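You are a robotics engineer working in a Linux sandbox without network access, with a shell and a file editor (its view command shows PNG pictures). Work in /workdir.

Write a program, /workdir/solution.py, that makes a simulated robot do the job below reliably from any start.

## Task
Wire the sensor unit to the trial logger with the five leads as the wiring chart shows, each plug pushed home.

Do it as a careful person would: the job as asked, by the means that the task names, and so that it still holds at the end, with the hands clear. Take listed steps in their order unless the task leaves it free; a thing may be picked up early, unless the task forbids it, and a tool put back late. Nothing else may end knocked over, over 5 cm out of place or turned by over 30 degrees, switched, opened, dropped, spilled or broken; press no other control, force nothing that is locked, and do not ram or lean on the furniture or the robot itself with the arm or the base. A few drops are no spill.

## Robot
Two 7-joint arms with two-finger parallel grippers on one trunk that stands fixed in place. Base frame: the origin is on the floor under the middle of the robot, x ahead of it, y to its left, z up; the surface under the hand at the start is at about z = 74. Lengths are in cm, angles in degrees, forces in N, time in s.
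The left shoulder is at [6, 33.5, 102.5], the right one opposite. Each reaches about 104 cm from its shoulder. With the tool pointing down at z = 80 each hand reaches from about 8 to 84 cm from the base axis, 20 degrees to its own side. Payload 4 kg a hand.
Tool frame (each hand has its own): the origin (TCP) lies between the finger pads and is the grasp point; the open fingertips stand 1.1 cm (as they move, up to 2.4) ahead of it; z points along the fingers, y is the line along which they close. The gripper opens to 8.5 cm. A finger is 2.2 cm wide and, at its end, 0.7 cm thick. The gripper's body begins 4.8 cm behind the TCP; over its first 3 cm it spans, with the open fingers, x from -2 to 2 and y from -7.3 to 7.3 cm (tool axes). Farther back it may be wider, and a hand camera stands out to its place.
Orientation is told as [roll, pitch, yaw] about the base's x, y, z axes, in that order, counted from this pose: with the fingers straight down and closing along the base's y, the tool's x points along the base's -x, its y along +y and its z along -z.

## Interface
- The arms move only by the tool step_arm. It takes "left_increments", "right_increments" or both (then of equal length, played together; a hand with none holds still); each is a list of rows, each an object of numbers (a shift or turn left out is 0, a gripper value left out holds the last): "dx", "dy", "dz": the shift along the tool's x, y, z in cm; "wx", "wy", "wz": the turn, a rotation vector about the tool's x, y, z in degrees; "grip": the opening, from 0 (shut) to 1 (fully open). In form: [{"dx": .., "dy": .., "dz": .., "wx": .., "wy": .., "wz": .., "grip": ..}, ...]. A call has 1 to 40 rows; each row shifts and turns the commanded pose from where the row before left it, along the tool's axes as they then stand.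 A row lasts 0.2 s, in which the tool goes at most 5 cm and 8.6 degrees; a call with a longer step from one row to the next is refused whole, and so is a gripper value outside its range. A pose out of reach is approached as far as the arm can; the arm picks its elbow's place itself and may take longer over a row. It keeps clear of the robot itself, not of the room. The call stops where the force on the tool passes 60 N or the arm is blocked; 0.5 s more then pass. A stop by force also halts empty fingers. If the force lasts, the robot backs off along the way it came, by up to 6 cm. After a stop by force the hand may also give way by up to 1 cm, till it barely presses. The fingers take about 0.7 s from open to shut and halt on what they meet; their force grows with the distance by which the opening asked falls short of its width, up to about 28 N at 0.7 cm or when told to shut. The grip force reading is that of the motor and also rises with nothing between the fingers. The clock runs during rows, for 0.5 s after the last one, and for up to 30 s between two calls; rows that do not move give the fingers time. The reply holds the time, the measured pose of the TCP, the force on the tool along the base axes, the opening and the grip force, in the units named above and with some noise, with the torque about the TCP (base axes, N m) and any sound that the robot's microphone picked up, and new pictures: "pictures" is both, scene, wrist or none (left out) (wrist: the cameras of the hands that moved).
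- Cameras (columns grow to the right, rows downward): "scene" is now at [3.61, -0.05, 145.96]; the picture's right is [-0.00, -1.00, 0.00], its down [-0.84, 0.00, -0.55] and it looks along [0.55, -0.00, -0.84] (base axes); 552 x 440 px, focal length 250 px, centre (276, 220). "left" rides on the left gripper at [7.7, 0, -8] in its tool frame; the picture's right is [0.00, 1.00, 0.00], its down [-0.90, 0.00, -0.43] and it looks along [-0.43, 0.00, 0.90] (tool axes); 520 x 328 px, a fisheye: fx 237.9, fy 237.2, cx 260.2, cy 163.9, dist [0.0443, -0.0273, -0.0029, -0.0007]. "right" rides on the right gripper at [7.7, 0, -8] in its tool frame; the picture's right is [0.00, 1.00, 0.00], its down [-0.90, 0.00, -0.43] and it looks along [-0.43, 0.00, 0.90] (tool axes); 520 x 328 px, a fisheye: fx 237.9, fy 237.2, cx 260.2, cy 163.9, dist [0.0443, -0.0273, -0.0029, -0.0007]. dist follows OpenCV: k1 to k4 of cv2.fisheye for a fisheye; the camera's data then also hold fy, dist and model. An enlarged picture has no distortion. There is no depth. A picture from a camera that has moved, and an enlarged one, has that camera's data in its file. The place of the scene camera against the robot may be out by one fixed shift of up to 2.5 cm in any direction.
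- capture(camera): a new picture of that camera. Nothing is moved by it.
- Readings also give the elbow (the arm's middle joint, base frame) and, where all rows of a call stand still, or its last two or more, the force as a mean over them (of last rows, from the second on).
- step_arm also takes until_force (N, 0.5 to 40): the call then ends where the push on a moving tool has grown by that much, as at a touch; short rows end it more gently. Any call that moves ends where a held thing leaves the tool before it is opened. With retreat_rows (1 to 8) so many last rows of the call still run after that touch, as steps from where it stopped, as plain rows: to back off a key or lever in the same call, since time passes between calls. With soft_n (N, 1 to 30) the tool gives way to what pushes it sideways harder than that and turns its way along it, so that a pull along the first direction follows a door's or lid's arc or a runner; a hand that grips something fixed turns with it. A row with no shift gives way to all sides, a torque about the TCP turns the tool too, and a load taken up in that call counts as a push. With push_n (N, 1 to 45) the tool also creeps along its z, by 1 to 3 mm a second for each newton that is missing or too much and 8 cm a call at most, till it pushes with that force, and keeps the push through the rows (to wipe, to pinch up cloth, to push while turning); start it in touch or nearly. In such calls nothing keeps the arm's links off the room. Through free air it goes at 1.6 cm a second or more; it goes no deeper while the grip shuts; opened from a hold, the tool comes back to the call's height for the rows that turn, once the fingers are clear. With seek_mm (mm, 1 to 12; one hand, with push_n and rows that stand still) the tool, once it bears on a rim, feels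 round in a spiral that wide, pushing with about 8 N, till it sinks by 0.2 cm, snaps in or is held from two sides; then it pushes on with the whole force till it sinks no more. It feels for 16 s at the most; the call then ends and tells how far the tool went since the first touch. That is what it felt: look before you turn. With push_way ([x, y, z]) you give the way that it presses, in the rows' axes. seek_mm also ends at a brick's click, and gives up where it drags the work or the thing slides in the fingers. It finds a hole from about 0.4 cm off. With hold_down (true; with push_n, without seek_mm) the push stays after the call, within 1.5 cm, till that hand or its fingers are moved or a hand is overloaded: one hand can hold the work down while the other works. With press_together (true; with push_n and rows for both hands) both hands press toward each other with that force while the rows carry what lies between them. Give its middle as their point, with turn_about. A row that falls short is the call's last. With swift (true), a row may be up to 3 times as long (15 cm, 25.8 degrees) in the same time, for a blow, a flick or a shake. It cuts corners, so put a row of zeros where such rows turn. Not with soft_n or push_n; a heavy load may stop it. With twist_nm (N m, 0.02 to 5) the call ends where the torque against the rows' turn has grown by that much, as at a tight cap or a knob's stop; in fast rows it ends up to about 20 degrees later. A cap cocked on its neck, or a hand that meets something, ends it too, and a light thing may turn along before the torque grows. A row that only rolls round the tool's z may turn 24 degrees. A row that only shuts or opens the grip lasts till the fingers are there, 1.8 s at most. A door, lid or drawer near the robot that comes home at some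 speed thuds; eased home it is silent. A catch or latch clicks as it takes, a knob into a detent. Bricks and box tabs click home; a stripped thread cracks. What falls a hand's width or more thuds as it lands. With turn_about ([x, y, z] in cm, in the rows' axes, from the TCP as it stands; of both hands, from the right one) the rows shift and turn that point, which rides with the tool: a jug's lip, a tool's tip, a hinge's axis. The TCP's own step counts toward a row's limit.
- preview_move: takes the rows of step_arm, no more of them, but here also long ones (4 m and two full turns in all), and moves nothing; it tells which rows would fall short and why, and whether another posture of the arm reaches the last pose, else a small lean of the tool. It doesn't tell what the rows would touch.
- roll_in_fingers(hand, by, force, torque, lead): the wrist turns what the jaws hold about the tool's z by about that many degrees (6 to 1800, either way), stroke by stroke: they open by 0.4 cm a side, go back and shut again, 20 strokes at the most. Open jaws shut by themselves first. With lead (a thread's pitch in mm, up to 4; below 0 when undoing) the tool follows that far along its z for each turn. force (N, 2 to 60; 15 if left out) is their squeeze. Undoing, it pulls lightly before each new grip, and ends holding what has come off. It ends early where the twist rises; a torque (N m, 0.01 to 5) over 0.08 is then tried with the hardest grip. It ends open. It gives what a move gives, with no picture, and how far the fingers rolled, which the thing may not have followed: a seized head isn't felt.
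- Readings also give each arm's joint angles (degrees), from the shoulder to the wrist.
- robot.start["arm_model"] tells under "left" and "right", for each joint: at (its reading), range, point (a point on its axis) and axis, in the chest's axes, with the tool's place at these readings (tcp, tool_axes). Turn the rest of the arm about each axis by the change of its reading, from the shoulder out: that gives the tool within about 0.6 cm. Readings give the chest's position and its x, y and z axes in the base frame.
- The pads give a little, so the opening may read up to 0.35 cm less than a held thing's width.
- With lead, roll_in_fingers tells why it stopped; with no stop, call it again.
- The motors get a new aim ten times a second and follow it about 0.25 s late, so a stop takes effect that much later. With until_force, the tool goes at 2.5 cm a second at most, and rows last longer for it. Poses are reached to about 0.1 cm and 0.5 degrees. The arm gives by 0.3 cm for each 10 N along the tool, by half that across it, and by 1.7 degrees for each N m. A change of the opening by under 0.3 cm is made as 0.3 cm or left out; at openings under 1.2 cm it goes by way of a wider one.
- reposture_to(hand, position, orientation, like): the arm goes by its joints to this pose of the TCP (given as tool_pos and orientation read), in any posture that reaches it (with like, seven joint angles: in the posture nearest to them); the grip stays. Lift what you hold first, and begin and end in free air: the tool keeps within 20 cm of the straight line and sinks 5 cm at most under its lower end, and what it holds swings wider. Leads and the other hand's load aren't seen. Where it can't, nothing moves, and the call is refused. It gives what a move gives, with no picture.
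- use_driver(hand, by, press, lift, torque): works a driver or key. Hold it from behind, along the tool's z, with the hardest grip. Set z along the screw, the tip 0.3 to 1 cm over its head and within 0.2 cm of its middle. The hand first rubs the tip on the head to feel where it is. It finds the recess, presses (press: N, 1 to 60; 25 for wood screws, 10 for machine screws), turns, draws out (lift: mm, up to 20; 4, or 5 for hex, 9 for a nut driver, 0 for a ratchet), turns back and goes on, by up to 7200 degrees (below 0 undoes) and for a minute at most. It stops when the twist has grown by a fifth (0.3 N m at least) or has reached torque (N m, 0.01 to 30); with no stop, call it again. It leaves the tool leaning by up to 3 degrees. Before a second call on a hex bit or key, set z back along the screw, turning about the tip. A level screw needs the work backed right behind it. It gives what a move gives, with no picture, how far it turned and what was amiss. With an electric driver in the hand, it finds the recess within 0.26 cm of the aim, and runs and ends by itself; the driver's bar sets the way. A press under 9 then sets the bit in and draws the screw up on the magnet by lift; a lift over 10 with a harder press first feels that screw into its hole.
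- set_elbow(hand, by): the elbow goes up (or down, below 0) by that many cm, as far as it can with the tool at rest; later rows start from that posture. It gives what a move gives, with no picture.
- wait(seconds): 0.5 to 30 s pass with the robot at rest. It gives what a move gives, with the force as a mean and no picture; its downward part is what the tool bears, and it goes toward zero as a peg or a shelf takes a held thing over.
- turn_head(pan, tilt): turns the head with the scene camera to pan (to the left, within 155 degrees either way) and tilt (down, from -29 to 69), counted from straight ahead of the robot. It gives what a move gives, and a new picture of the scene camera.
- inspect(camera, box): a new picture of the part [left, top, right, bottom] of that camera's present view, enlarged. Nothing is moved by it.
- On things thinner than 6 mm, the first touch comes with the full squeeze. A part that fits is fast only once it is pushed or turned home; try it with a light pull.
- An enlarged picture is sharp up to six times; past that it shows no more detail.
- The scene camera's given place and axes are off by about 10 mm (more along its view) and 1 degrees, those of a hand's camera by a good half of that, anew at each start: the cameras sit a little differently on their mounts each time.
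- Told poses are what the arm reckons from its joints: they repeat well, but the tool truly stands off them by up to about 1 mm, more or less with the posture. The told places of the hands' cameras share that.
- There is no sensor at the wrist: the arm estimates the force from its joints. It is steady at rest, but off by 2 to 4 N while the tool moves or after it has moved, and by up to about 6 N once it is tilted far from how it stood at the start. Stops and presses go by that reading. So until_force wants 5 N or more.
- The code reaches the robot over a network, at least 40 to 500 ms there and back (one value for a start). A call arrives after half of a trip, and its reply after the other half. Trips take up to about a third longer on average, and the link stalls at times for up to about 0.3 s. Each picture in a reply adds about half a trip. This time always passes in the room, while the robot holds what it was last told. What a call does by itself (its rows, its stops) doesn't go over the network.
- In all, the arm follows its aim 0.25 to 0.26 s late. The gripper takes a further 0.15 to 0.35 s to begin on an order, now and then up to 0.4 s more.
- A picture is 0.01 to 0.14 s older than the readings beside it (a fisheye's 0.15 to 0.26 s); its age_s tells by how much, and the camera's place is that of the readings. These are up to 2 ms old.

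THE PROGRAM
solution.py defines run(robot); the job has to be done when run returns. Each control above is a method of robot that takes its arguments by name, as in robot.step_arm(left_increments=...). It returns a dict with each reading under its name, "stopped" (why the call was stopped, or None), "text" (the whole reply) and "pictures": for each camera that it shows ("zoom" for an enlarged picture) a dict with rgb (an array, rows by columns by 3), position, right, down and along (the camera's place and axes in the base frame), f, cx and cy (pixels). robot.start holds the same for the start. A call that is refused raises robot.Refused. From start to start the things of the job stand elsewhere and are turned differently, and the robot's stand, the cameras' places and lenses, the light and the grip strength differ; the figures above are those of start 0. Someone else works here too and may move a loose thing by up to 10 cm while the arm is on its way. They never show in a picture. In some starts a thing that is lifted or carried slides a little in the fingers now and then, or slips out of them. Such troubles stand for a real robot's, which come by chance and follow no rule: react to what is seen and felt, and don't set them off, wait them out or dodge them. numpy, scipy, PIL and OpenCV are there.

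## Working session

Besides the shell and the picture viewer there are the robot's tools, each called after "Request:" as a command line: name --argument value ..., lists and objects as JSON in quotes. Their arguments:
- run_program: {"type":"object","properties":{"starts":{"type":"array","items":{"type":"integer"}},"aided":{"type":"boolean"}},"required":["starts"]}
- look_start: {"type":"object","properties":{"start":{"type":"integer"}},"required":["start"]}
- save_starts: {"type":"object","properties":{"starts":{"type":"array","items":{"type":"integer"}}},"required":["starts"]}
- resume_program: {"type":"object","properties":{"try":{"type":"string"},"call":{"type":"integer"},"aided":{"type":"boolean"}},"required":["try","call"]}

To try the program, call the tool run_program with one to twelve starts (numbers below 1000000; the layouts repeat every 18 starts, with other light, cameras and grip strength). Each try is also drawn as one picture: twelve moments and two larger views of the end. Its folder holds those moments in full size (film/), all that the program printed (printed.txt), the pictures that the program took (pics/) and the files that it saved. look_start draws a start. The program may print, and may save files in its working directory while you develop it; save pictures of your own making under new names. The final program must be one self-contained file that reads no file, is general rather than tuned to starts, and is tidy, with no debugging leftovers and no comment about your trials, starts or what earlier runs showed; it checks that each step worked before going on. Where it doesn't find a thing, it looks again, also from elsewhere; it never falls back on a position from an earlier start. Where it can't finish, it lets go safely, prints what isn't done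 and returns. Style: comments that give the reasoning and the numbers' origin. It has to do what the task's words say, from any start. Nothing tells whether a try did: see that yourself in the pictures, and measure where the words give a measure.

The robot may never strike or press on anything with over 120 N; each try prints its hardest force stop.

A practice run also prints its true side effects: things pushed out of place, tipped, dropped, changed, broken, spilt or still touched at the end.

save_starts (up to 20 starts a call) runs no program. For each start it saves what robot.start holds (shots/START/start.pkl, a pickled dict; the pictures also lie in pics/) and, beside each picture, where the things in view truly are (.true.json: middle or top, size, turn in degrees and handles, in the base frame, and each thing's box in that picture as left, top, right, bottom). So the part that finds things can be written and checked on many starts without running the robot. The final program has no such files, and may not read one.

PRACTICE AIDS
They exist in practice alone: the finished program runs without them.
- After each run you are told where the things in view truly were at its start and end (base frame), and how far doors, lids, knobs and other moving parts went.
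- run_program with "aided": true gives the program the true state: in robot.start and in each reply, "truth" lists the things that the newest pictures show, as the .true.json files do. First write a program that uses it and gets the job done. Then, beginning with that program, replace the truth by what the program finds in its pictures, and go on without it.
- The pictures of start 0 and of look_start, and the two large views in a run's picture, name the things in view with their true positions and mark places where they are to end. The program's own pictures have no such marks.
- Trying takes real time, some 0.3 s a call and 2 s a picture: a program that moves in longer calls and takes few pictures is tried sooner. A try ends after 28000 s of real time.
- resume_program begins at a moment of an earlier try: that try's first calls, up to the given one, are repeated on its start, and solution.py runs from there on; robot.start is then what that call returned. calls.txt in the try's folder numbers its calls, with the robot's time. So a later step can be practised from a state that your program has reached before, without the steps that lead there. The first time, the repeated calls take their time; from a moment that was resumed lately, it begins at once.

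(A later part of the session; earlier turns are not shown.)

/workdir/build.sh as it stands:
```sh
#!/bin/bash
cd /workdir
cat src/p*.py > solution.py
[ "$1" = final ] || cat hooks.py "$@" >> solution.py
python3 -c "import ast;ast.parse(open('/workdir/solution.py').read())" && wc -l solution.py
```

View /workdir/v/a.png

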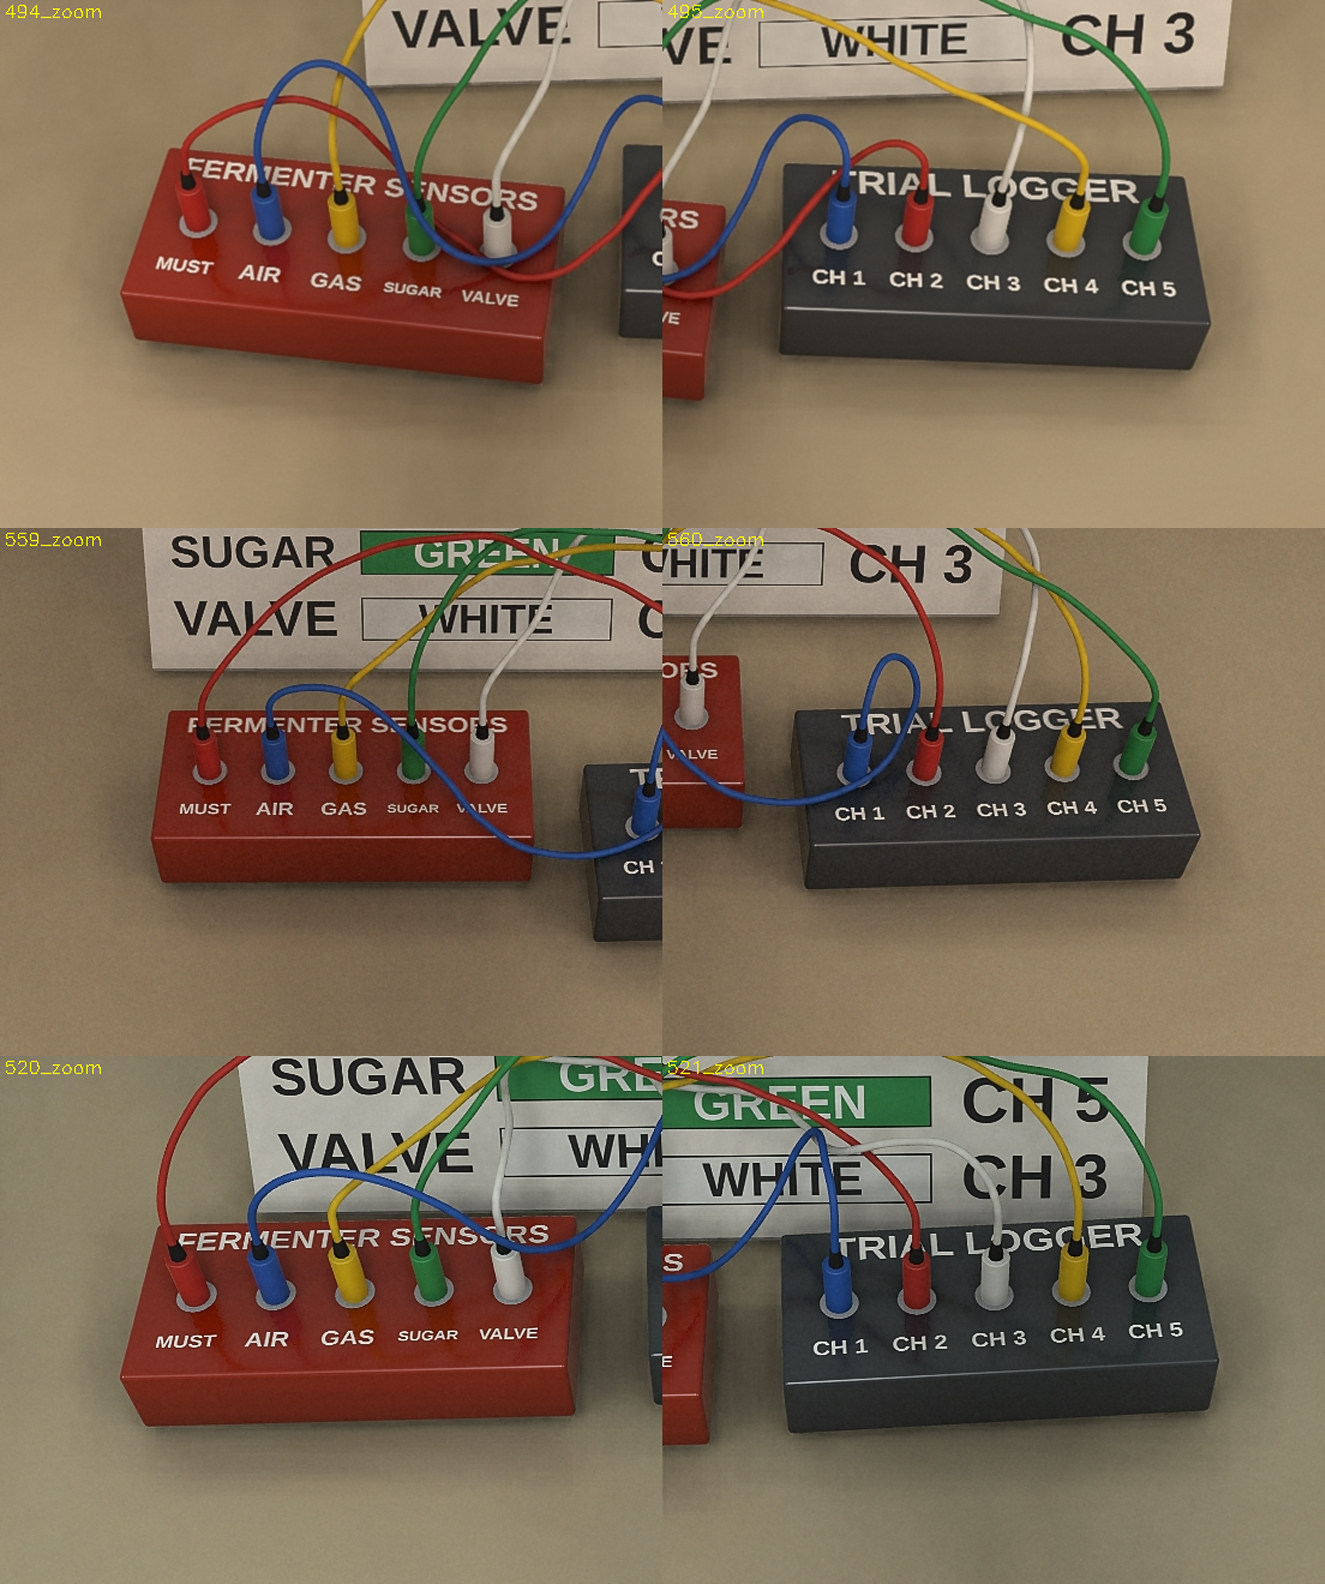

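```bash
cd /workdir; rm -rf keep/src_037; cp -r src keep/src_037; ./build.sh final; cp solution.py keep/final_038.py; python3 -m pyflakes solution.py 2>&1 | head; grep -n -i "log(\|debug\|open(\|start [0-9]\|earlier run\|seed" solution.py; cat src/p3_plug.py src/p4_chart.py; python3 -c "
print([18*k+l for k,l in zip(range(4000,5400,59),(0,4,10,13,14,16,17,1,5,8,11,15))])"
```

```text
1936 solution.py
python3.13: No module named pyflakes
289:    pale = np.log(paleness(rgb) + 15)
353:    pale = np.log(paleness(rgb) + 15)
455:# l = log(colour / table), the values are l(red) - l(green), l(blue) - l(green) and the largest l.
462:    level = np.log((rgb + 4) / (table + 4))
697:        seeds = np.random.default_rng(0).uniform([-120, 5, -120, 30, -180, -110, -180],
699:        starts, there = self.solve(seeds, way[0], 22)


# ---------------------------------------------------------------------------
# Plugs and cords
# ---------------------------------------------------------------------------
TIP = BARREL_LENGTH / 2 + PIN_LENGTH      # from the barrel's middle


class Plug:
    """`middle` is the middle of the barrel and `axis` points from there to the pin's tip."""

    def __init__(self, colour, middle, axis):
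        self.colour, self.middle, self.axis = colour, np.array(middle, float), unit(axis)

    def at(self, along):
        return self.middle + np.asarray(along, float)[..., None] * self.axis

    def outline(self, eye, with_pin):
        """The edges of barrel, sleeve and pin as seen from `eye`, for fit_outline."""
        to_eye = eye - self.middle
        near = to_eye - (to_eye @ self.axis) * self.axis
        gap, near = np.linalg.norm(near), unit(near)
        across = np.cross(self.axis, near)
        half, points, directions = BARREL_LENGTH / 2, [], []
        tail = -half - SLEEVE_LENGTH
        for ends, radii, count in (((-half + 0.15, half - 0.15), (BARREL_RADIUS,) * 2, 14),
                                   ((-half - 0.2, tail + 0.2), (0.38, 0.30), 3),
                                   ((half + 0.5, TIP - 0.4), (PIN_RADIUS,) * 2, 9))[:2 + with_pin]:
            radius = np.linspace(*radii, count)[:, None]
            for side in (-1, 1):
                points.append(self.at(np.linspace(*ends, count)) + radius * (side * across + radius / gap * near))
                directions.append(np.tile(self.axis, (count, 1)))
        # An end that faces the eye shows the far half of its rim, and the foot of what stands on
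        # it; an end that faces away shows the near half of its rim.
        for along, radius, foot, outer, inner in ((half, BARREL_RADIUS, PIN_RADIUS, (35, 45, 55), (5, 15)),
                                                  (-half, BARREL_RADIUS, SLEEVE_RADIUS, (45, 52, 59), (6, 18)),
                                                  (tail, 0.27, CORD_RADIUS, (), (6, 18, 30)),
                                                  (TIP, TIP_RADIUS, None, (6, 18, 30, 42), ()))[:3 + with_pin]:
            facing = (to_eye @ self.axis - along) * along > 0
            for angles, rim, size in ((outer, -near if facing else near, radius),
                                      (inner, near, foot if facing else radius)):
                if angles:
                    cos, sin, _ = heading(np.outer([-1, 1], angles).ravel()).T[..., None]
                    points.append(self.at(along) + size * (cos * rim + sin * across))
                    directions.append(cos * across - sin * rim)
        return np.vstack(points), np.vstack(directions)


def fit_plug(pictures, plug, shifts, turns, pivot=0.0, with_pin=True):
    """Refines a plug's pose. It may be off by the three `shifts` (vectors, cm) and the two `turns`
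    (rotation vectors, degrees) about the point `pivot` cm along it. Also returns the share of
    its outline that was seen."""
    def posed(x):
        axis = Rotation.from_rotvec(x[3:] @ np.array(turns), degrees=True).apply(plug.axis)
        return Plug(plug.colour, plug.at(pivot) + x[:3] @ np.array(shifts) - pivot * axis, axis)

    x, found = fit_outline(pictures, lambda x, eye: posed(x).outline(eye, with_pin), np.ones(5))
    return posed(x), found.mean(1).min()


def measure_rise(picture, colour, socket):
    """How far the plug in a socket stands above home, or None if none is seen there. The lettering
    behind an empty socket can pass for two thirds of a plug's outline."""
    home = socket + BARREL_LENGTH / 2 * UP
    toward = unit((picture.position - socket) * [1, 1, 0])
    across = np.cross(UP, toward)
    plug, seen = fit_plug([picture], Plug(colour, home + 0.5 * UP, -UP), [UP, 0.02 * toward, 0.12 * across],
                          [2 * toward, across], pivot=BARREL_LENGTH / 2, with_pin=False)
    return plug.middle[2] - home[2] if seen > 0.72 else None


# Each lead's colour beside that of the table top, which cancels light and colour cast: with
# l = log(colour / table), the values are l(red) - l(green), l(blue) - l(green) and the largest l.
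TINTS = {"red": (0.85, 0.08, 0.0), "blue": (-0.45, 0.72, 0.25), "yellow": (0.09, -0.94, 0.17),
         "green": (-0.73, -0.30, -0.1), "white": (-0.08, 0.16, 0.55)}


def colour_maps(rgb, table):
    """For each lead, how much of its colour each cell has (0 to 1); also how black it is."""
    level = np.log((rgb + 4) / (table + 4))
    hue = level[..., [0, 2]] - level[..., 1:2]
    light = level.max(-1)
    maps = {}
    for colour, tint in TINTS.items():
        tint = np.float32(tint[:2])
        if colour == "white":
            maps[colour] = (np.clip(level[..., 2] / 0.25 - 0.6, 0, 1)
                            * np.clip(3 - np.linalg.norm(hue - tint, axis=-1) / 0.12, 0, 1))
        else:
            share = hue @ tint / (tint @ tint)
            astray = np.linalg.norm(hue - share[..., None] * tint, axis=-1) / np.maximum(share, 0.1)
            maps[colour] = (np.clip(share / 0.35 - 0.7, 0, 1) * np.clip(3 - astray / 0.2, 0, 1)
                            * np.clip(light / 0.3 + 4, 0, 1))
    maps["black"] = np.clip(-light / 0.6 - 0.5, 0, 1)
    return {name: values.astype(np.float32) for name, values in maps.items()}


def find_plugs(plan, maps, colour):
    """Plugs of that colour that lie on the plan, best first, as (score, plug). A plug is a
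    barrel-sized patch with none of its colour beside it or ahead, and a black sleeve behind."""
    own = maps[colour]
    blobs = blur(own, 0.55 / plan.step) - blur(own, 1.6 / plan.step)
    size = 2 * int(1.2 / plan.step) + 1
    rows, columns = np.nonzero((blobs == cv2.dilate(blobs, np.ones((size, size), np.uint8))) & (blobs > 0.17))
    azimuths = np.arange(0, 360, 5.0)
    shifts = np.array([(x, y, 0) for x in np.arange(-0.6, 0.7, 0.2) for y in np.arange(-0.6, 0.7, 0.2)])
    found = []
    for k in np.argsort(-blobs[rows, columns])[:25]:
        middles = plan.place((columns[k], rows[k])) + shifts

        def mean(image, alongs, acrosses):
            along, across = (g.ravel()[:, None] for g in np.meshgrid(alongs, acrosses))
            offsets = along * heading(azimuths)[:, None] + across * heading(azimuths + 90)[:, None]
            cells = plan.cell(middles[:, None, None] + offsets).astype(np.float32)
            return cv2.remap(image, cells.reshape(-1, len(along), 2), None, cv2.INTER_LINEAR).mean(1)

        body = np.linspace(-1.35, 1.35, 5)
        score = (mean(own, body, [-0.45, 0, 0.45]) - mean(own, body, [-1.15, 1.15]) - mean(own, [2.1, 2.6], [-0.5, 0.5])
                 - 0.5 * mean(own, [-2.1], [-0.4, 0, 0.4]) + 0.5 * mean(maps["black"], [-1.95, -2.3], [-0.1, 0.1])
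                 + 0.2 * (mean(own, [-3.0, -3.5, -4.0], [0]) - mean(own, [3.0, 3.5, 4.0], [0]))) / 1.7
        shift, azimuth = divmod(int(score.argmax()), len(azimuths))
        found.append((float(score.max()), Plug(colour, middles[shift], heading(azimuths[azimuth]))))
    kept = []
    for score, plug in sorted(found, key=lambda item: -item[0]):
        if all(np.linalg.norm(plug.middle - other.middle) > 2 for _, other in kept):
            kept.append((score, plug))
    return kept


# ---------------------------------------------------------------------------
# The wiring chart. Each row has a sensor label, a swatch in the lead's colour and a logger label.
# The words are set in the same type as on the boxes, so they are matched as shapes.
# ---------------------------------------------------------------------------
def find_swatches(picture, table, boxes):
    """The corners (top left, top right, bottom right, bottom left) of the four coloured swatches."""
    maps = colour_maps(picture.rgb, table)
    allowed = np.ones(picture.rgb.shape[:2], np.uint8)
    for box in boxes:
        cv2.fillConvexPoly(allowed, cv2.convexHull(picture.project(box.corners(0.5)).astype(np.int32)), 0)
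    pixels_per_cm = picture.focal[0] / np.linalg.norm(boxes[0].middle - picture.position)
    bridge = np.ones((3, 2 * int(5 * pixels_per_cm) + 1), np.uint8)     # across the word on a swatch
    colours, patches = COLOURS[:4], []
    for colour in colours:
        mask = cv2.morphologyEx((maps[colour] > 0.6) * allowed, cv2.MORPH_CLOSE, bridge)
        quads = []
        for contour in cv2.findContours(mask, cv2.RETR_EXTERNAL, cv2.CHAIN_APPROX_NONE)[0]:
            points = contour[:, 0].astype(float)
            quad = points[(points @ np.array([[-1, -1], [1, -1], [1, 1], [-1, 1]]).T).argmax(0)]
            if cv2.contourArea(contour) > max(15 * pixels_per_cm ** 2, 0.6 * cv2.contourArea(np.float32(quad))):
                quads.append(quad)
        patches.append(quads)
    # The swatches stand in one column; other coloured things in the room do not.
    columns = sorted(itertools.product(*patches), key=lambda quads: np.std(quads, 0).sum())
    if not columns:
        raise Trouble("the chart's swatches are not in view")
    return dict(zip(colours, columns[0]))


def word_shape(ink):
    """The word in a strip (ink high), cut to its size and scaled to a common one; None if blank."""
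    paper, full = np.percentile(ink, [40, 98])
    ink = np.clip((ink - paper) / max(full - paper, 1e-3), 0, 1).astype(np.float32)
    _, _, stats, _ = cv2.connectedComponentsWithStats((ink > 0.5).astype(np.uint8))
    height = len(ink)
    letters = np.array([(x, y, x + w, y + h) for x, y, w, h, _ in stats[1:] if y > 0 and y + h < height < 5 * h])
    if len(letters) == 0:
        return None
    (left, top), (right, bottom) = letters[:, :2].min(0), letters[:, 2:].max(0)
    shape = blur(cv2.resize(ink[top:bottom, left:right], (96, 24), interpolation=cv2.INTER_AREA), 1.6).ravel()
    return unit(shape - shape.mean())


def read_labels(pictures, box):
    """The shapes of the five words in front of a box's sockets."""
    plans = [Plan(box.point((index - 2) * PITCH, -2.6), box.yaw, (1.95, 1.1), 0.03) for index in range(5)]
    shapes = [word_shape(paleness(plan.draw(pictures)[0])) for plan in plans]
    if any(shape is None for shape in shapes):
        raise Trouble("a socket's label is not legible")
    return np.array(shapes)


def match_words(words, labels):
    """Which label each word is, and the worst of the five likenesses. What all five have in
    common (such as a leading "CH") is taken off first, so that only their differences count."""
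    if any(word is None for word in words):
        return None, -1.0
    likeness = unit(words - np.mean(words, 0)) @ unit(labels - labels.mean(0)).T
    rows, order = linear_sum_assignment(-likeness)
    return order, likeness[rows, order].min()


def read_chart(picture, swatches, labels):
    """For each lead's colour, its socket's index on the sensor unit and on the logger."""
    colours = sorted(swatches, key=lambda colour: swatches[colour][:, 1].mean())
    ends = np.array([[(swatches[c][0] + swatches[c][3]) / 2, (swatches[c][1] + swatches[c][2]) / 2] for c in colours])
    # The white swatch does not stand out from the card: its row is the one left over. The chart
    # is redrawn square for each place that this row might have, and the words decide.
    width, pitch, readings = 240, 80, []
    for white in range(5):
        rows = [row for row in range(5) if row != white]
        square = np.array([[(width, (row + 0.5) * pitch), (2 * width, (row + 0.5) * pitch)] for row in rows])
        homography, _ = cv2.findHomography(ends.reshape(-1, 2), square.reshape(-1, 2))
        ink = -cv2.warpPerspective(picture.rgb, homography, (3 * width, 5 * pitch)).mean(2).reshape(5, pitch, -1)
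        strips = (ink[:, :, int(0.22 * width):int(0.98 * width)], ink[:, :, int(2.03 * width):int(2.65 * width)])
        orders, likenesses = zip(*(match_words([word_shape(row) for row in strip], words)
                                   for strip, words in zip(strips, labels)))
        readings.append((min(likenesses), colours[:white] + ["white"] + colours[white:], orders))
    likeness, colours, orders = max(readings, key=lambda reading: reading[0])
    if likeness < 0.5:
        raise Trouble("the chart's words do not match the labels")
    return {colour: (int(orders[0][row]), int(orders[1][row])) for row, colour in enumerate(colours)}
[72000, 73066, 74134, 75199, 76262, 77326, 78389, 79435, 80501, 81566, 82631, 83697]
```

Request:
run_program --starts '[72000,73066,74134,75199,76262,77326,78389,79435,80501,81566,82631,83697]'

```text
start 72000: the program ran to its end; ended at 1018 s after 504 calls; force stops 0; side effects: none; picture: runs/038_start72000/film.png
truly, at the start (base frame, cm): red lead middle [47.8, -4.7, 74.3]; red plug middle [54.2, 19.1, 74.7], turned 151.0 degrees; red plug middle [45.8, -29.5, 74.7], turned -3.0 degrees; blue lead middle [55.8, -4.4, 74.3]; blue plug middle [60.9, 19.9, 74.7], turned 169.0 degrees; blue plug middle [51.1, -28.8, 74.7], turned -11.0 degrees; yellow lead middle [46.7, 15.3, 74.3]; yellow plug middle [51.2, 39.6, 74.7], turned 169.0 degrees; yellow plug middle [42.9, -9.2, 74.7], turned -8.0 degrees; green lead middle [56.7, 8.0, 74.4]; green plug middle [55.6, 32.9, 74.7], turned -177.0 degrees; green plug middle [59.3, -16.7, 74.7], turned 8.0 degrees; white lead middle [48.0, 6.0, 74.5]; white plug middle [46.9, 30.4, 74.7], turned -175.0 degrees; white plug middle [44.1, -18.3, 74.7],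 turned -10.0 degrees; sensor unit middle [71.6, 17.1, 76.4], turned -92.0 degrees
truly, at the end (base frame, cm): red lead middle [72.3, 10.1, 83.3]; red plug middle [71.9, 25.1, 79.4], turned -81.0 degrees; red plug middle [71.8, -4.0, 79.4], turned 170.0 degrees; blue lead middle [73.8, 7.5, 83.2]; blue plug middle [71.8, 21.1, 79.4], turned -80.0 degrees; blue plug middle [72.8, -0.1, 79.4], turned 170.0 degrees; yellow lead middle [76.3, 1.5, 87.4]; yellow plug middle [71.7, 17.1, 79.4], turned -6.0 degrees; yellow plug middle [69.9, -11.7, 79.4], turned 139.0 degrees; green lead middle [73.9, 0.0, 89.4]; green plug middle [71.5, 13.1, 79.4], turned 40.0 degrees; green plug middle [68.9, -15.6, 79.4], turned 173.0 degrees; white lead middle [78.5, -1.0, 87.2]; white plug middle [71.4, 9.1, 79.4], turned 6.0 degrees; white plug middle [70.8, -7.9, 79.4], turned 143.0 degrees

start 73066: the program ran to its end; ended at 1022 s after 510 calls; force stops 0; side effects: none; picture: runs/038_start73066/film.png
truly, at the start (base frame, cm): red lead middle [47.8, -1.4, 74.4]; red plug middle [52.8, 22.9, 74.7], turned 168.0 degrees; red plug middle [44.2, -25.9, 74.7], turned -8.0 degrees; blue lead middle [59.3, 12.9, 74.3]; blue plug middle [59.3, 37.8, 74.7], turned 179.0 degrees; blue plug middle [59.3, -12.0, 74.7], turned 0.0 degrees; yellow lead middle [40.7, 7.2, 74.3]; yellow plug middle [41.5, 32.1, 74.7], turned 178.0 degrees; yellow plug middle [39.9, -17.7, 74.7], turned -1.0 degrees; green lead middle [53.3, 9.2, 74.3]; green plug middle [55.6, 33.8, 74.7], turned -6.0 degrees; green plug middle [49.8, -15.3, 74.7], turned 175.0 degrees; white lead middle [50.1, 1.6, 74.4]; white plug middle [45.7, 26.1, 74.7], turned -173.0 degrees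; white plug middle [56.1, -22.5, 74.7], turned 19.0 degrees; sensor unit middle [69.9, 22.3, 76.4], turned -85.0 degrees
truly, at the end (base frame, cm): red lead middle [75.3, 16.1, 87.1]; red plug middle [69.2, 30.2, 79.4], turned -35.0 degrees; red plug middle [70.0, 1.4, 79.4], turned 171.0 degrees; blue lead middle [71.9, 18.2, 85.6]; blue plug middle [69.5, 26.2, 79.4], turned 65.0 degrees; blue plug middle [70.2, 5.4, 79.4], turned 173.0 degrees; yellow lead middle [75.3, 9.5, 86.3]; yellow plug middle [69.9, 22.3, 79.4], turned 31.0 degrees; yellow plug middle [69.7, -6.6, 79.4], turned -172.0 degrees; green lead middle [74.8, 2.4, 87.0]; green plug middle [70.2, 18.3, 79.4], turned 5.0 degrees; green plug middle [69.6, -10.6, 79.4], turned 131.0 degrees; white lead middle [77.5, 8.4, 86.7]; white plug middle [70.6, 14.3, 79.4], turned 20.0 degrees; white plug middle [69.9, -2.6, 79.4], turned -169.0 degrees

start 74134: the program ran to its end; ended at 806 s after 427 calls; force stops 0; side effects: none; picture: runs/038_start74134/film.png
truly, at the start (base frame, cm): red lead middle [53.6, -12.0, 74.4]; red plug middle [46.9, 11.8, 74.7], turned 12.0 degrees; red plug middle [57.1, -36.6, 74.7], turned -175.0 degrees; blue lead middle [51.1, -10.1, 74.3]; blue plug middle [57.2, 13.6, 74.7], turned 169.0 degrees; blue plug middle [47.8, -33.9, 74.7], turned 8.0 degrees; yellow lead middle [36.0, -10.8, 74.3]; yellow plug middle [34.5, 14.1, 74.7], turned -177.0 degrees; yellow plug middle [37.6, -35.6, 74.7], turned 4.0 degrees; green lead middle [50.0, 2.2, 74.5]; green plug middle [54.3, 26.3, 74.7], turned -5.0 degrees; green plug middle [51.4, -21.4, 74.7], turned -148.0 degrees; white lead middle [44.2, 5.8, 74.3]; white plug middle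 [44.1, 30.7, 74.7], turned 180.0 degrees; white plug middle [44.3, -19.1, 74.7], turned 1.0 degrees; sensor unit middle [69.2, 12.4, 76.4], turned -106.0 degrees
truly, at the end (base frame, cm): red lead middle [75.1, 4.8, 88.2]; red plug middle [71.4, 20.1, 79.4], turned -53.0 degrees; red plug middle [68.4, -9.0, 79.4], turned 169.0 degrees; blue lead middle [73.9, 1.9, 86.7]; blue plug middle [70.3, 16.3, 79.4], turned -16.0 degrees; blue plug middle [68.7, -5.0, 79.4], turned 113.0 degrees; yellow lead middle [73.9, -2.0, 87.8]; yellow plug middle [69.2, 12.4, 79.4], turned 16.0 degrees; yellow plug middle [67.9, -17.0, 79.4], turned -174.0 degrees; green lead middle [72.9, -6.1, 88.1]; green plug middle [68.1, 8.6, 79.4], turned -8.0 degrees; green plug middle [67.7, -21.0, 79.4], turned 148.0 degrees; white lead middle [74.5, -3.3, 86.8]; white plug middle [67.0, 4.7, 79.4], turned -26.0 degrees; white plug middle [68.2, -13.0, 79.4], turned 172.0 degrees

start 75199: the program ran to its end; ended at 949 s after 471 calls; force stops 0; side effects: none; picture: runs/038_start75199/film.png
truly, at the start (base frame, cm): red lead middle [47.1, 0.1, 74.3]; red plug middle [45.1, 24.9, 74.7], turned -176.0 degrees; red plug middle [49.1, -24.7, 74.7], turned 5.0 degrees; blue lead middle [56.2, 9.2, 74.3]; blue plug middle [55.7, 34.2, 74.7], turned 1.0 degrees; blue plug middle [55.8, -15.7, 74.7], turned 178.0 degrees; yellow lead middle [35.0, 16.5, 74.3]; yellow plug middle [34.6, 41.4, 74.7], turned -180.0 degrees; yellow plug middle [35.5, -8.3, 74.7], turned 1.0 degrees; green lead middle [54.6, 0.2, 74.3]; green plug middle [49.9, 24.6, 74.7], turned -169.0 degrees; green plug middle [59.5, -24.2, 74.7], turned 12.0 degrees; white lead middle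 [40.4, 16.7, 74.3]; white plug middle [40.5, 41.5, 74.7], turned 179.0 degrees; white plug middle [40.3, -8.2, 74.7], turned 0.0 degrees; sensor unit middle [65.8, 22.6, 76.4], turned -84.0 degrees
truly, at the end (base frame, cm): red lead middle [67.1, 17.8, 84.6]; red plug middle [65.0, 30.6, 79.4], turned 33.0 degrees; red plug middle [65.0, 1.5, 79.4], turned -175.0 degrees; blue lead middle [67.8, 15.5, 83.9]; blue plug middle [65.4, 26.6, 79.4], turned -33.0 degrees; blue plug middle [65.0, 5.5, 79.4], turned 173.0 degrees; yellow lead middle [71.1, 8.5, 86.2]; yellow plug middle [65.9, 22.6, 79.4], turned -3.0 degrees; yellow plug middle [65.0, -6.5, 79.4], turned -157.0 degrees; green lead middle [70.7, 2.9, 87.2]; green plug middle [66.3, 18.6, 79.4], turned 12.0 degrees; green plug middle [65.0, -10.5, 79.4], turned 134.0 degrees; white lead middle [73.5, 4.7, 85.6]; white plug middle [66.8, 14.7, 79.4], turned 10.0 degrees; white plug middle [65.0, -2.5, 79.4], turned 158.0 degrees

start 76262: the program ran to its end; ended at 918 s after 466 calls; force stops 0; side effects: none; picture: runs/038_start76262/film.png
truly, at the start (base frame, cm): red lead middle [46.2, 4.7, 74.3]; red plug middle [46.0, 29.6, 74.7], turned -180.0 degrees; red plug middle [46.5, -20.2, 74.7], turned 1.0 degrees; blue lead middle [57.3, 4.9, 74.3]; blue plug middle [57.9, 29.8, 74.7], turned 178.0 degrees; blue plug middle [56.9, -20.0, 74.7], turned -1.0 degrees; yellow lead middle [41.0, -9.4, 74.3]; yellow plug middle [39.1, 15.5, 74.7], turned -176.0 degrees; yellow plug middle [43.1, -34.2, 74.7], turned 6.0 degrees; green lead middle [54.5, -4.1, 74.3]; green plug middle [53.4, 20.7, 74.7], turned -178.0 degrees; green plug middle [55.7, -29.0, 74.7],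 turned 3.0 degrees; white lead middle [42.7, 1.2, 74.3]; white plug middle [42.6, 26.0, 74.7], turned 179.0 degrees; white plug middle [43.5, -23.7, 74.7], turned 4.0 degrees; sensor unit middle [68.9, 12.2, 76.4], turned -80.0 degrees
truly, at the end (base frame, cm): red lead middle [71.9, 6.1, 88.0]; red plug middle [67.5, 20.1, 79.4], turned 56.0 degrees; red plug middle [66.9, -9.1, 79.4], turned 165.0 degrees; blue lead middle [69.6, 0.7, 86.5]; blue plug middle [68.2, 16.2, 79.4], turned 13.0 degrees; blue plug middle [67.6, -5.2, 79.4], turned 127.0 degrees; yellow lead middle [72.3, -1.5, 87.7]; yellow plug middle [68.9, 12.2, 79.4], turned 0.0 degrees; yellow plug middle [65.6, -17.0, 79.4], turned 179.0 degrees; green lead middle [72.2, -7.6, 87.5]; green plug middle [69.6, 8.3, 79.4], turned 13.0 degrees; green plug middle [65.0, -21.0, 79.4], turned 127.0 degrees; white lead middle [75.5, -7.0, 84.5]; white plug middle [70.3, 4.4, 79.4], turned 8.0 degrees; white plug middle [66.3, -13.1, 79.4], turned 128.0 degrees

start 77326: the program ran to its end; ended at 783 s after 440 calls; force stops 0; side effects: none; picture: runs/038_start77326/film.png
truly, at the start (base frame, cm): red lead middle [46.7, -4.5, 74.3]; red plug middle [44.2, 20.3, 74.7], turned -175.0 degrees; red plug middle [49.3, -29.2, 74.7], turned 6.0 degrees; blue lead middle [55.6, 5.4, 74.3]; blue plug middle [56.7, 30.3, 74.7], turned 177.0 degrees; blue plug middle [54.6, -19.5, 74.7], turned -2.0 degrees; yellow lead middle [34.2, 7.3, 74.3]; yellow plug middle [34.4, 32.2, 74.7], turned 179.0 degrees; yellow plug middle [34.0, -17.6, 74.7], turned 0.0 degrees; green lead middle [50.4, 6.5, 74.3]; green plug middle [50.8, 31.4, 74.7], turned 179.0 degrees; green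 plug middle [50.1, -18.4, 74.7], turned 0.0 degrees; white lead middle [38.7, -0.1, 74.3]; white plug middle [39.7, 24.8, 74.7], turned 177.0 degrees; white plug middle [37.8, -25.0, 74.7], turned -2.0 degrees; trial logger middle [65.6, -8.6, 76.4], turned -77.0 degrees
truly, at the end (base frame, cm): red lead middle [68.9, 11.3, 89.0]; red plug middle [65.1, 25.1, 79.4], turned 35.0 degrees; red plug middle [64.7, -4.7, 79.4], turned -172.0 degrees; blue lead middle [66.3, 14.2, 84.8]; blue plug middle [65.4, 21.1, 79.4], turned 20.0 degrees; blue plug middle [63.8, -0.8, 79.4], turned -163.0 degrees; yellow lead middle [71.1, 1.6, 88.1]; yellow plug middle [65.7, 17.1, 79.4], turned -4.0 degrees; yellow plug middle [66.4, -12.5, 79.4], turned -175.0 degrees; green lead middle [66.2, -1.8, 84.0]; green plug middle [66.0, 13.1, 79.4], turned 2.0 degrees; green plug middle [67.3, -16.4, 79.4], turned -173.0 degrees; white lead middle [71.8, 3.3, 89.0]; white plug middle [66.3, 9.2, 79.4], turned 31.0 degrees; white plug middle [65.6, -8.6, 79.4], turned -170.0 degrees

start 78389: the program ran to its end; ended at 2748 s after 1578 calls; force stops 0; side effects: none; picture: runs/038_start78389/film.png
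truly, at the start (base frame, cm): red lead middle [46.3, -2.2, 74.3]; red plug middle [47.0, 22.7, 74.7], turned 178.0 degrees; red plug middle [45.6, -27.0, 74.7], turned -1.0 degrees; blue lead middle [55.3, -5.4, 74.3]; blue plug middle [54.3, 19.5, 74.7], turned -178.0 degrees; blue plug middle [56.4, -30.3, 74.7], turned 3.0 degrees; yellow lead middle [35.2, -6.3, 74.3]; yellow plug middle [35.2, 18.6, 74.7], turned 180.0 degrees; yellow plug middle [35.3, -31.2, 74.7], turned 1.0 degrees; green lead middle [48.7, -11.6, 74.3]; green plug middle [48.2, 13.3, 74.7], turned -179.0 degrees; green plug middle [49.3, -36.5, 74.7], turned 2.0 degrees; white lead middle [40.2, -8.1, 74.3]; white plug middle [40.8, 16.8, 74.7], turned 178.0 degrees; white plug middle [39.6, -33.0, 74.7], turned -1.0 degrees; trial logger middle [65.0, -17.5, 76.4], turned -90.0 degrees
truly, at the end (base frame, cm): red lead middle [65.4, -0.4, 83.5]; red plug middle [62.8, 15.7, 79.4], turned 6.0 degrees; red plug middle [65.1, -13.5, 79.4], turned 135.0 degrees; blue lead middle [69.4, 3.2, 89.4]; blue plug middle [62.9, 11.7, 79.4], turned 44.0 degrees; blue plug middle [65.1, -9.5, 79.4], turned -178.0 degrees; yellow lead middle [70.1, -7.0, 82.1]; yellow plug middle [63.0, 7.7, 79.4], turned -6.0 degrees; yellow plug middle [65.1, -21.5, 79.4], turned -166.0 degrees; green lead middle [69.8, -11.7, 85.6]; green plug middle [63.0, 3.7, 79.4], turned -3.0 degrees; green plug middle [65.1, -25.5, 79.4], turned 120.0 degrees; white lead middle [71.5, -5.7, 85.8]; white plug middle [63.1, -0.3, 79.4], turned 47.0 degrees; white plug middle [65.1, -17.5, 79.4], turned 168.0 degrees
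Not done: the red lead is not home in the trial logger.
Not done: the blue lead is not home in the trial logger.
Not done: the yellow lead is not home in the trial logger.
Not done: the green lead is not home in the trial logger.
Not done: the white lead is not home in the trial logger.

start 79435: the program ran to its end; ended at 889 s after 436 calls; force stops 0; side effects: none; picture: runs/038_start79435/film.png
truly, at the start (base frame, cm): red lead middle [36.3, -16.6, 74.3]; red plug middle [36.3, 8.3, 74.7], turned 179.0 degrees; red plug middle [36.3, -41.5, 74.7], turned 0.0 degrees; blue lead middle [46.5, -7.6, 74.3]; blue plug middle [45.8, 16.2, 74.7], turned 17.0 degrees; blue plug middle [47.3, -31.1, 74.7], turned -157.0 degrees; yellow lead middle [26.7, -13.4, 74.3]; yellow plug middle [28.0, 11.4, 74.7], turned 177.0 degrees; yellow plug middle [25.5, -38.3, 74.7], turned -2.0 degrees; green lead middle [45.2, 1.2, 74.4]; green plug middle [42.0, 25.9, 74.7], turned -173.0 degrees; green plug middle [48.5, -23.4, 74.7], turned 8.0 degrees; white lead middle [33.3, -5.8, 74.3]; white plug middle [32.7, 18.9, 74.7], turned 3.0 degrees; white plug middle [27.4, -29.5, 74.8], turned 136.0 degrees; sensor unit middle [56.0, 8.2, 76.4], turned -97.0 degrees
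truly, at the end (base frame, cm): red lead middle [62.8, 1.3, 87.3]; red plug middle [57.0, 16.2, 79.4], turned -72.0 degrees; red plug middle [57.4, -13.2, 79.4], turned -179.0 degrees; blue lead middle [57.6, 2.7, 85.8]; blue plug middle [56.5, 12.2, 79.4], turned 25.0 degrees; blue plug middle [57.5, -9.2, 79.4], turned 176.0 degrees; yellow lead middle [60.8, -4.7, 87.9]; yellow plug middle [57.0, -21.2, 79.4], turned -173.0 degrees; green lead middle [59.9, -10.3, 89.7]; green plug middle [55.5, 4.3, 79.4], turned -11.0 degrees; green plug middle [56.9, -25.2, 79.4], turned -174.0 degrees; white lead middle [63.2, -9.8, 87.6]; white plug middle [55.0, 0.3, 79.4], turned 1.0 degrees; white plug middle [57.2, -17.2, 79.4], turned 112.0 degrees

start 80501: the program ran to its end; ended at 1341 s after 625 calls; force stops 0; side effects: none; picture: runs/038_start80501/film.png
truly, at the start (base frame, cm): red lead middle [36.1, 11.9, 74.3]; red plug middle [34.8, 36.7, 74.7], turned 4.0 degrees; red plug middle [36.1, -13.0, 74.7], turned 5.0 degrees; blue lead middle [45.0, 14.1, 74.3]; blue plug middle [44.5, 39.0, 74.7], turned -179.0 degrees; blue plug middle [45.5, -10.8, 74.7], turned 2.0 degrees; yellow lead middle [26.6, 3.1, 74.3]; yellow plug middle [27.1, 28.0, 74.7], turned 178.0 degrees; yellow plug middle [26.1, -21.8, 74.7], turned -1.0 degrees; green lead middle [48.3, 5.0, 74.3]; green plug middle [47.5, 29.9, 74.7], turned -179.0 degrees; green plug middle [49.1, -19.9, 74.7], turned 2.0 degrees; white lead middle [34.0, 0.7, 74.3]; white plug middle [34.2, 25.5, 74.7], turned 179.0 degrees; white plug middle [33.9, -24.2, 74.7], turned 0.0 degrees; trial logger middle [56.4, -2.8, 76.4], turned -88.0 degrees
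truly, at the end (base frame, cm): red lead middle [60.7, 17.5, 88.3]; red plug middle [56.7, 31.1, 79.4], turned 51.0 degrees; red plug middle [56.2, 1.2, 79.4], turned 178.0 degrees; blue lead middle [57.2, 18.7, 85.0]; blue plug middle [56.4, 27.1, 79.4], turned 13.0 degrees; blue plug middle [56.1, 5.2, 79.4], turned 178.0 degrees; yellow lead middle [60.7, 10.1, 87.6]; yellow plug middle [56.0, 23.2, 79.4], turned 54.0 degrees; yellow plug middle [56.5, -6.8, 79.4], turned -170.0 degrees; green lead middle [60.1, 3.7, 89.1]; green plug middle [55.6, 19.2, 79.4], turned -8.0 degrees; green plug middle [56.6, -10.8, 79.4], turned 137.0 degrees; white lead middle [62.9, 8.1, 87.9]; white plug middle [55.3, 15.2, 79.4], turned -33.0 degrees; white plug middle [56.4, -2.8, 79.4], turned -175.0 degrees; sensor unit middle [56.0, 23.2, 76.4], turned -95.0 degrees

start 81566: the program ran to its end; ended at 875 s after 512 calls; force stops 0; side effects: none; picture: runs/038_start81566/film.png
truly, at the start (base frame, cm): red lead middle [46.1, -6.6, 74.3]; red plug middle [42.3, 18.0, 74.7], turned 1.0 degrees; red plug middle [49.2, -31.4, 74.7], turned -173.0 degrees; blue lead middle [58.1, -1.5, 74.2]; blue plug middle [54.6, 23.2, 74.7], turned -172.0 degrees; blue plug middle [61.8, -26.1, 75.0], turned 53.0 degrees; yellow lead middle [31.9, 2.7, 74.3]; yellow plug middle [31.2, 27.6, 74.7], turned -179.0 degrees; yellow plug middle [32.6, -22.2, 74.7], turned 2.0 degrees; green lead middle [50.3, 14.2, 74.3]; green plug middle [48.3, 39.0, 74.7], turned -176.0 degrees; green plug middle [52.4, -10.7, 74.7], turned 5.0 degrees; white lead middle [43.5, 13.9, 74.3]; white plug middle [43.5, 38.8, 74.7], turned 180.0 degrees; white plug middle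 [43.5, -11.0, 74.7], turned 0.0 degrees; trial logger middle [62.7, -9.5, 76.5], turned -92.0 degrees
truly, at the end (base frame, cm): red lead middle [68.4, 9.6, 86.6]; red plug middle [62.6, 24.4, 79.4], turned 13.0 degrees; red plug middle [62.9, -5.5, 79.4], turned 170.0 degrees; blue lead middle [64.8, 6.5, 83.1]; blue plug middle [62.7, 20.4, 79.4], turned -132.0 degrees; blue plug middle [63.0, -1.5, 79.4], turned 172.0 degrees; yellow lead middle [68.1, 0.6, 86.5]; yellow plug middle [62.7, 16.4, 79.4], turned -9.0 degrees; yellow plug middle [62.6, -13.5, 79.4], turned 134.0 degrees; green lead middle [66.2, -0.6, 87.5]; green plug middle [62.8, 12.4, 79.4], turned -6.0 degrees; green plug middle [62.4, -17.5, 79.4], turned -105.0 degrees; white lead middle [69.1, 2.7, 85.3]; white plug middle [62.7, -9.5, 79.4], turned -107.0 degrees
Setback: the red plug sits askew in the fingers.

start 82631: the program ran to its end; ended at 743 s after 435 calls; force stops 0; side effects: none; picture: runs/038_start82631/film.png
truly, at the start (base frame, cm): red lead middle [42.1, -5.2, 74.3]; red plug middle [36.1, 18.6, 74.7], turned -167.0 degrees; red plug middle [41.4, -29.6, 74.7], turned -14.0 degrees; blue lead middle [47.0, 9.8, 74.3]; blue plug middle [46.5, 34.7, 74.7], turned -179.0 degrees; blue plug middle [47.6, -15.1, 74.7], turned 2.0 degrees; yellow lead middle [30.8, 8.3, 74.3]; yellow plug middle [35.6, 32.2, 74.7], turned 177.0 degrees; yellow plug middle [25.3, -15.5, 74.7], turned -4.0 degrees; green lead middle [41.1, 3.5, 74.4]; green plug middle [39.8, 26.7, 74.7], turned 26.0 degrees; green plug middle [38.1, -20.6, 74.7], turned -176.0 degrees; white lead middle [29.7, 6.7, 74.4]; white plug middle [30.6, 31.0, 74.7], turned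 158.0 degrees; white plug middle [29.4, -17.9, 74.7], turned -13.0 degrees; sensor unit middle [55.6, 17.6, 76.4], turned -97.0 degrees
truly, at the end (base frame, cm): red lead middle [57.3, 11.4, 84.9]; red plug middle [56.6, 25.6, 79.4], turned -52.0 degrees; red plug middle [56.1, -2.8, 79.4], turned -167.0 degrees; blue lead middle [56.4, 7.8, 83.9]; blue plug middle [56.1, 21.6, 79.4], turned -7.0 degrees; blue plug middle [55.8, 1.1, 79.4], turned 135.0 degrees; yellow lead middle [61.3, 2.6, 88.2]; yellow plug middle [55.6, 17.7, 79.4], turned 13.0 degrees; yellow plug middle [56.8, -10.8, 79.4], turned 130.0 degrees; green lead middle [60.6, -1.0, 89.2]; green plug middle [55.1, 13.7, 79.4], turned 1.0 degrees; green plug middle [57.1, -14.8, 79.4], turned 145.0 degrees; white lead middle [62.7, 2.5, 87.5]; white plug middle [54.6, 9.7, 79.4], turned -17.0 degrees; white plug middle [56.5, -6.8, 79.4], turned -127.0 degrees

start 83697: the program ran to its end; ended at 905 s after 527 calls; force stops 0; side effects: none; picture: runs/038_start83697/film.png
truly, at the start (base frame, cm): red lead middle [43.4, -16.3, 74.3]; red plug middle [42.8, 8.5, 74.7], turned -179.0 degrees; red plug middle [44.0, -41.2, 74.7], turned 2.0 degrees; blue lead middle [59.0, -14.7, 74.3]; blue plug middle [53.8, 9.7, 74.7], turned 13.0 degrees; blue plug middle [63.9, -39.1, 74.7], turned -170.0 degrees; yellow lead middle [29.9, -5.7, 74.3]; yellow plug middle [30.3, 19.2, 74.7], turned 179.0 degrees; yellow plug middle [29.5, -30.6, 74.7], turned 1.0 degrees; green lead middle [39.5, -14.8, 74.3]; green plug middle [40.7, 10.1, 74.7], turned 174.0 degrees; green plug middle [39.4, -39.7, 74.7], turned 0.0 degrees; white lead middle [37.0, 0.4, 74.3]; white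 plug middle [37.3, 25.2, 74.7], turned 177.0 degrees; white plug middle [30.3, -23.1, 74.8], turned 20.0 degrees; sensor unit middle [62.8, 6.9, 76.4], turned -89.0 degrees
truly, at the end (base frame, cm): red lead middle [64.7, -0.1, 89.3]; red plug middle [62.7, 14.9, 79.4], turned -47.0 degrees; red plug middle [59.2, -14.4, 79.4], turned -176.0 degrees; blue lead middle [59.9, -3.5, 82.5]; blue plug middle [62.8, 10.9, 79.4], turned 148.0 degrees; blue plug middle [59.0, -10.4, 79.4], turned -178.0 degrees; yellow lead middle [66.3, -8.9, 88.1]; yellow plug middle [62.8, 6.9, 79.4], turned -5.0 degrees; yellow plug middle [59.6, -22.4, 79.4], turned 158.0 degrees; green lead middle [65.2, -10.6, 89.2]; green plug middle [59.8, -26.4, 79.4], turned -168.0 degrees; white lead middle [68.2, -11.9, 87.8]; white plug middle [63.0, -1.1, 79.4], turned -1.0 degrees; white plug middle [59.4, -18.4, 79.4], turned 173.0 degrees
```

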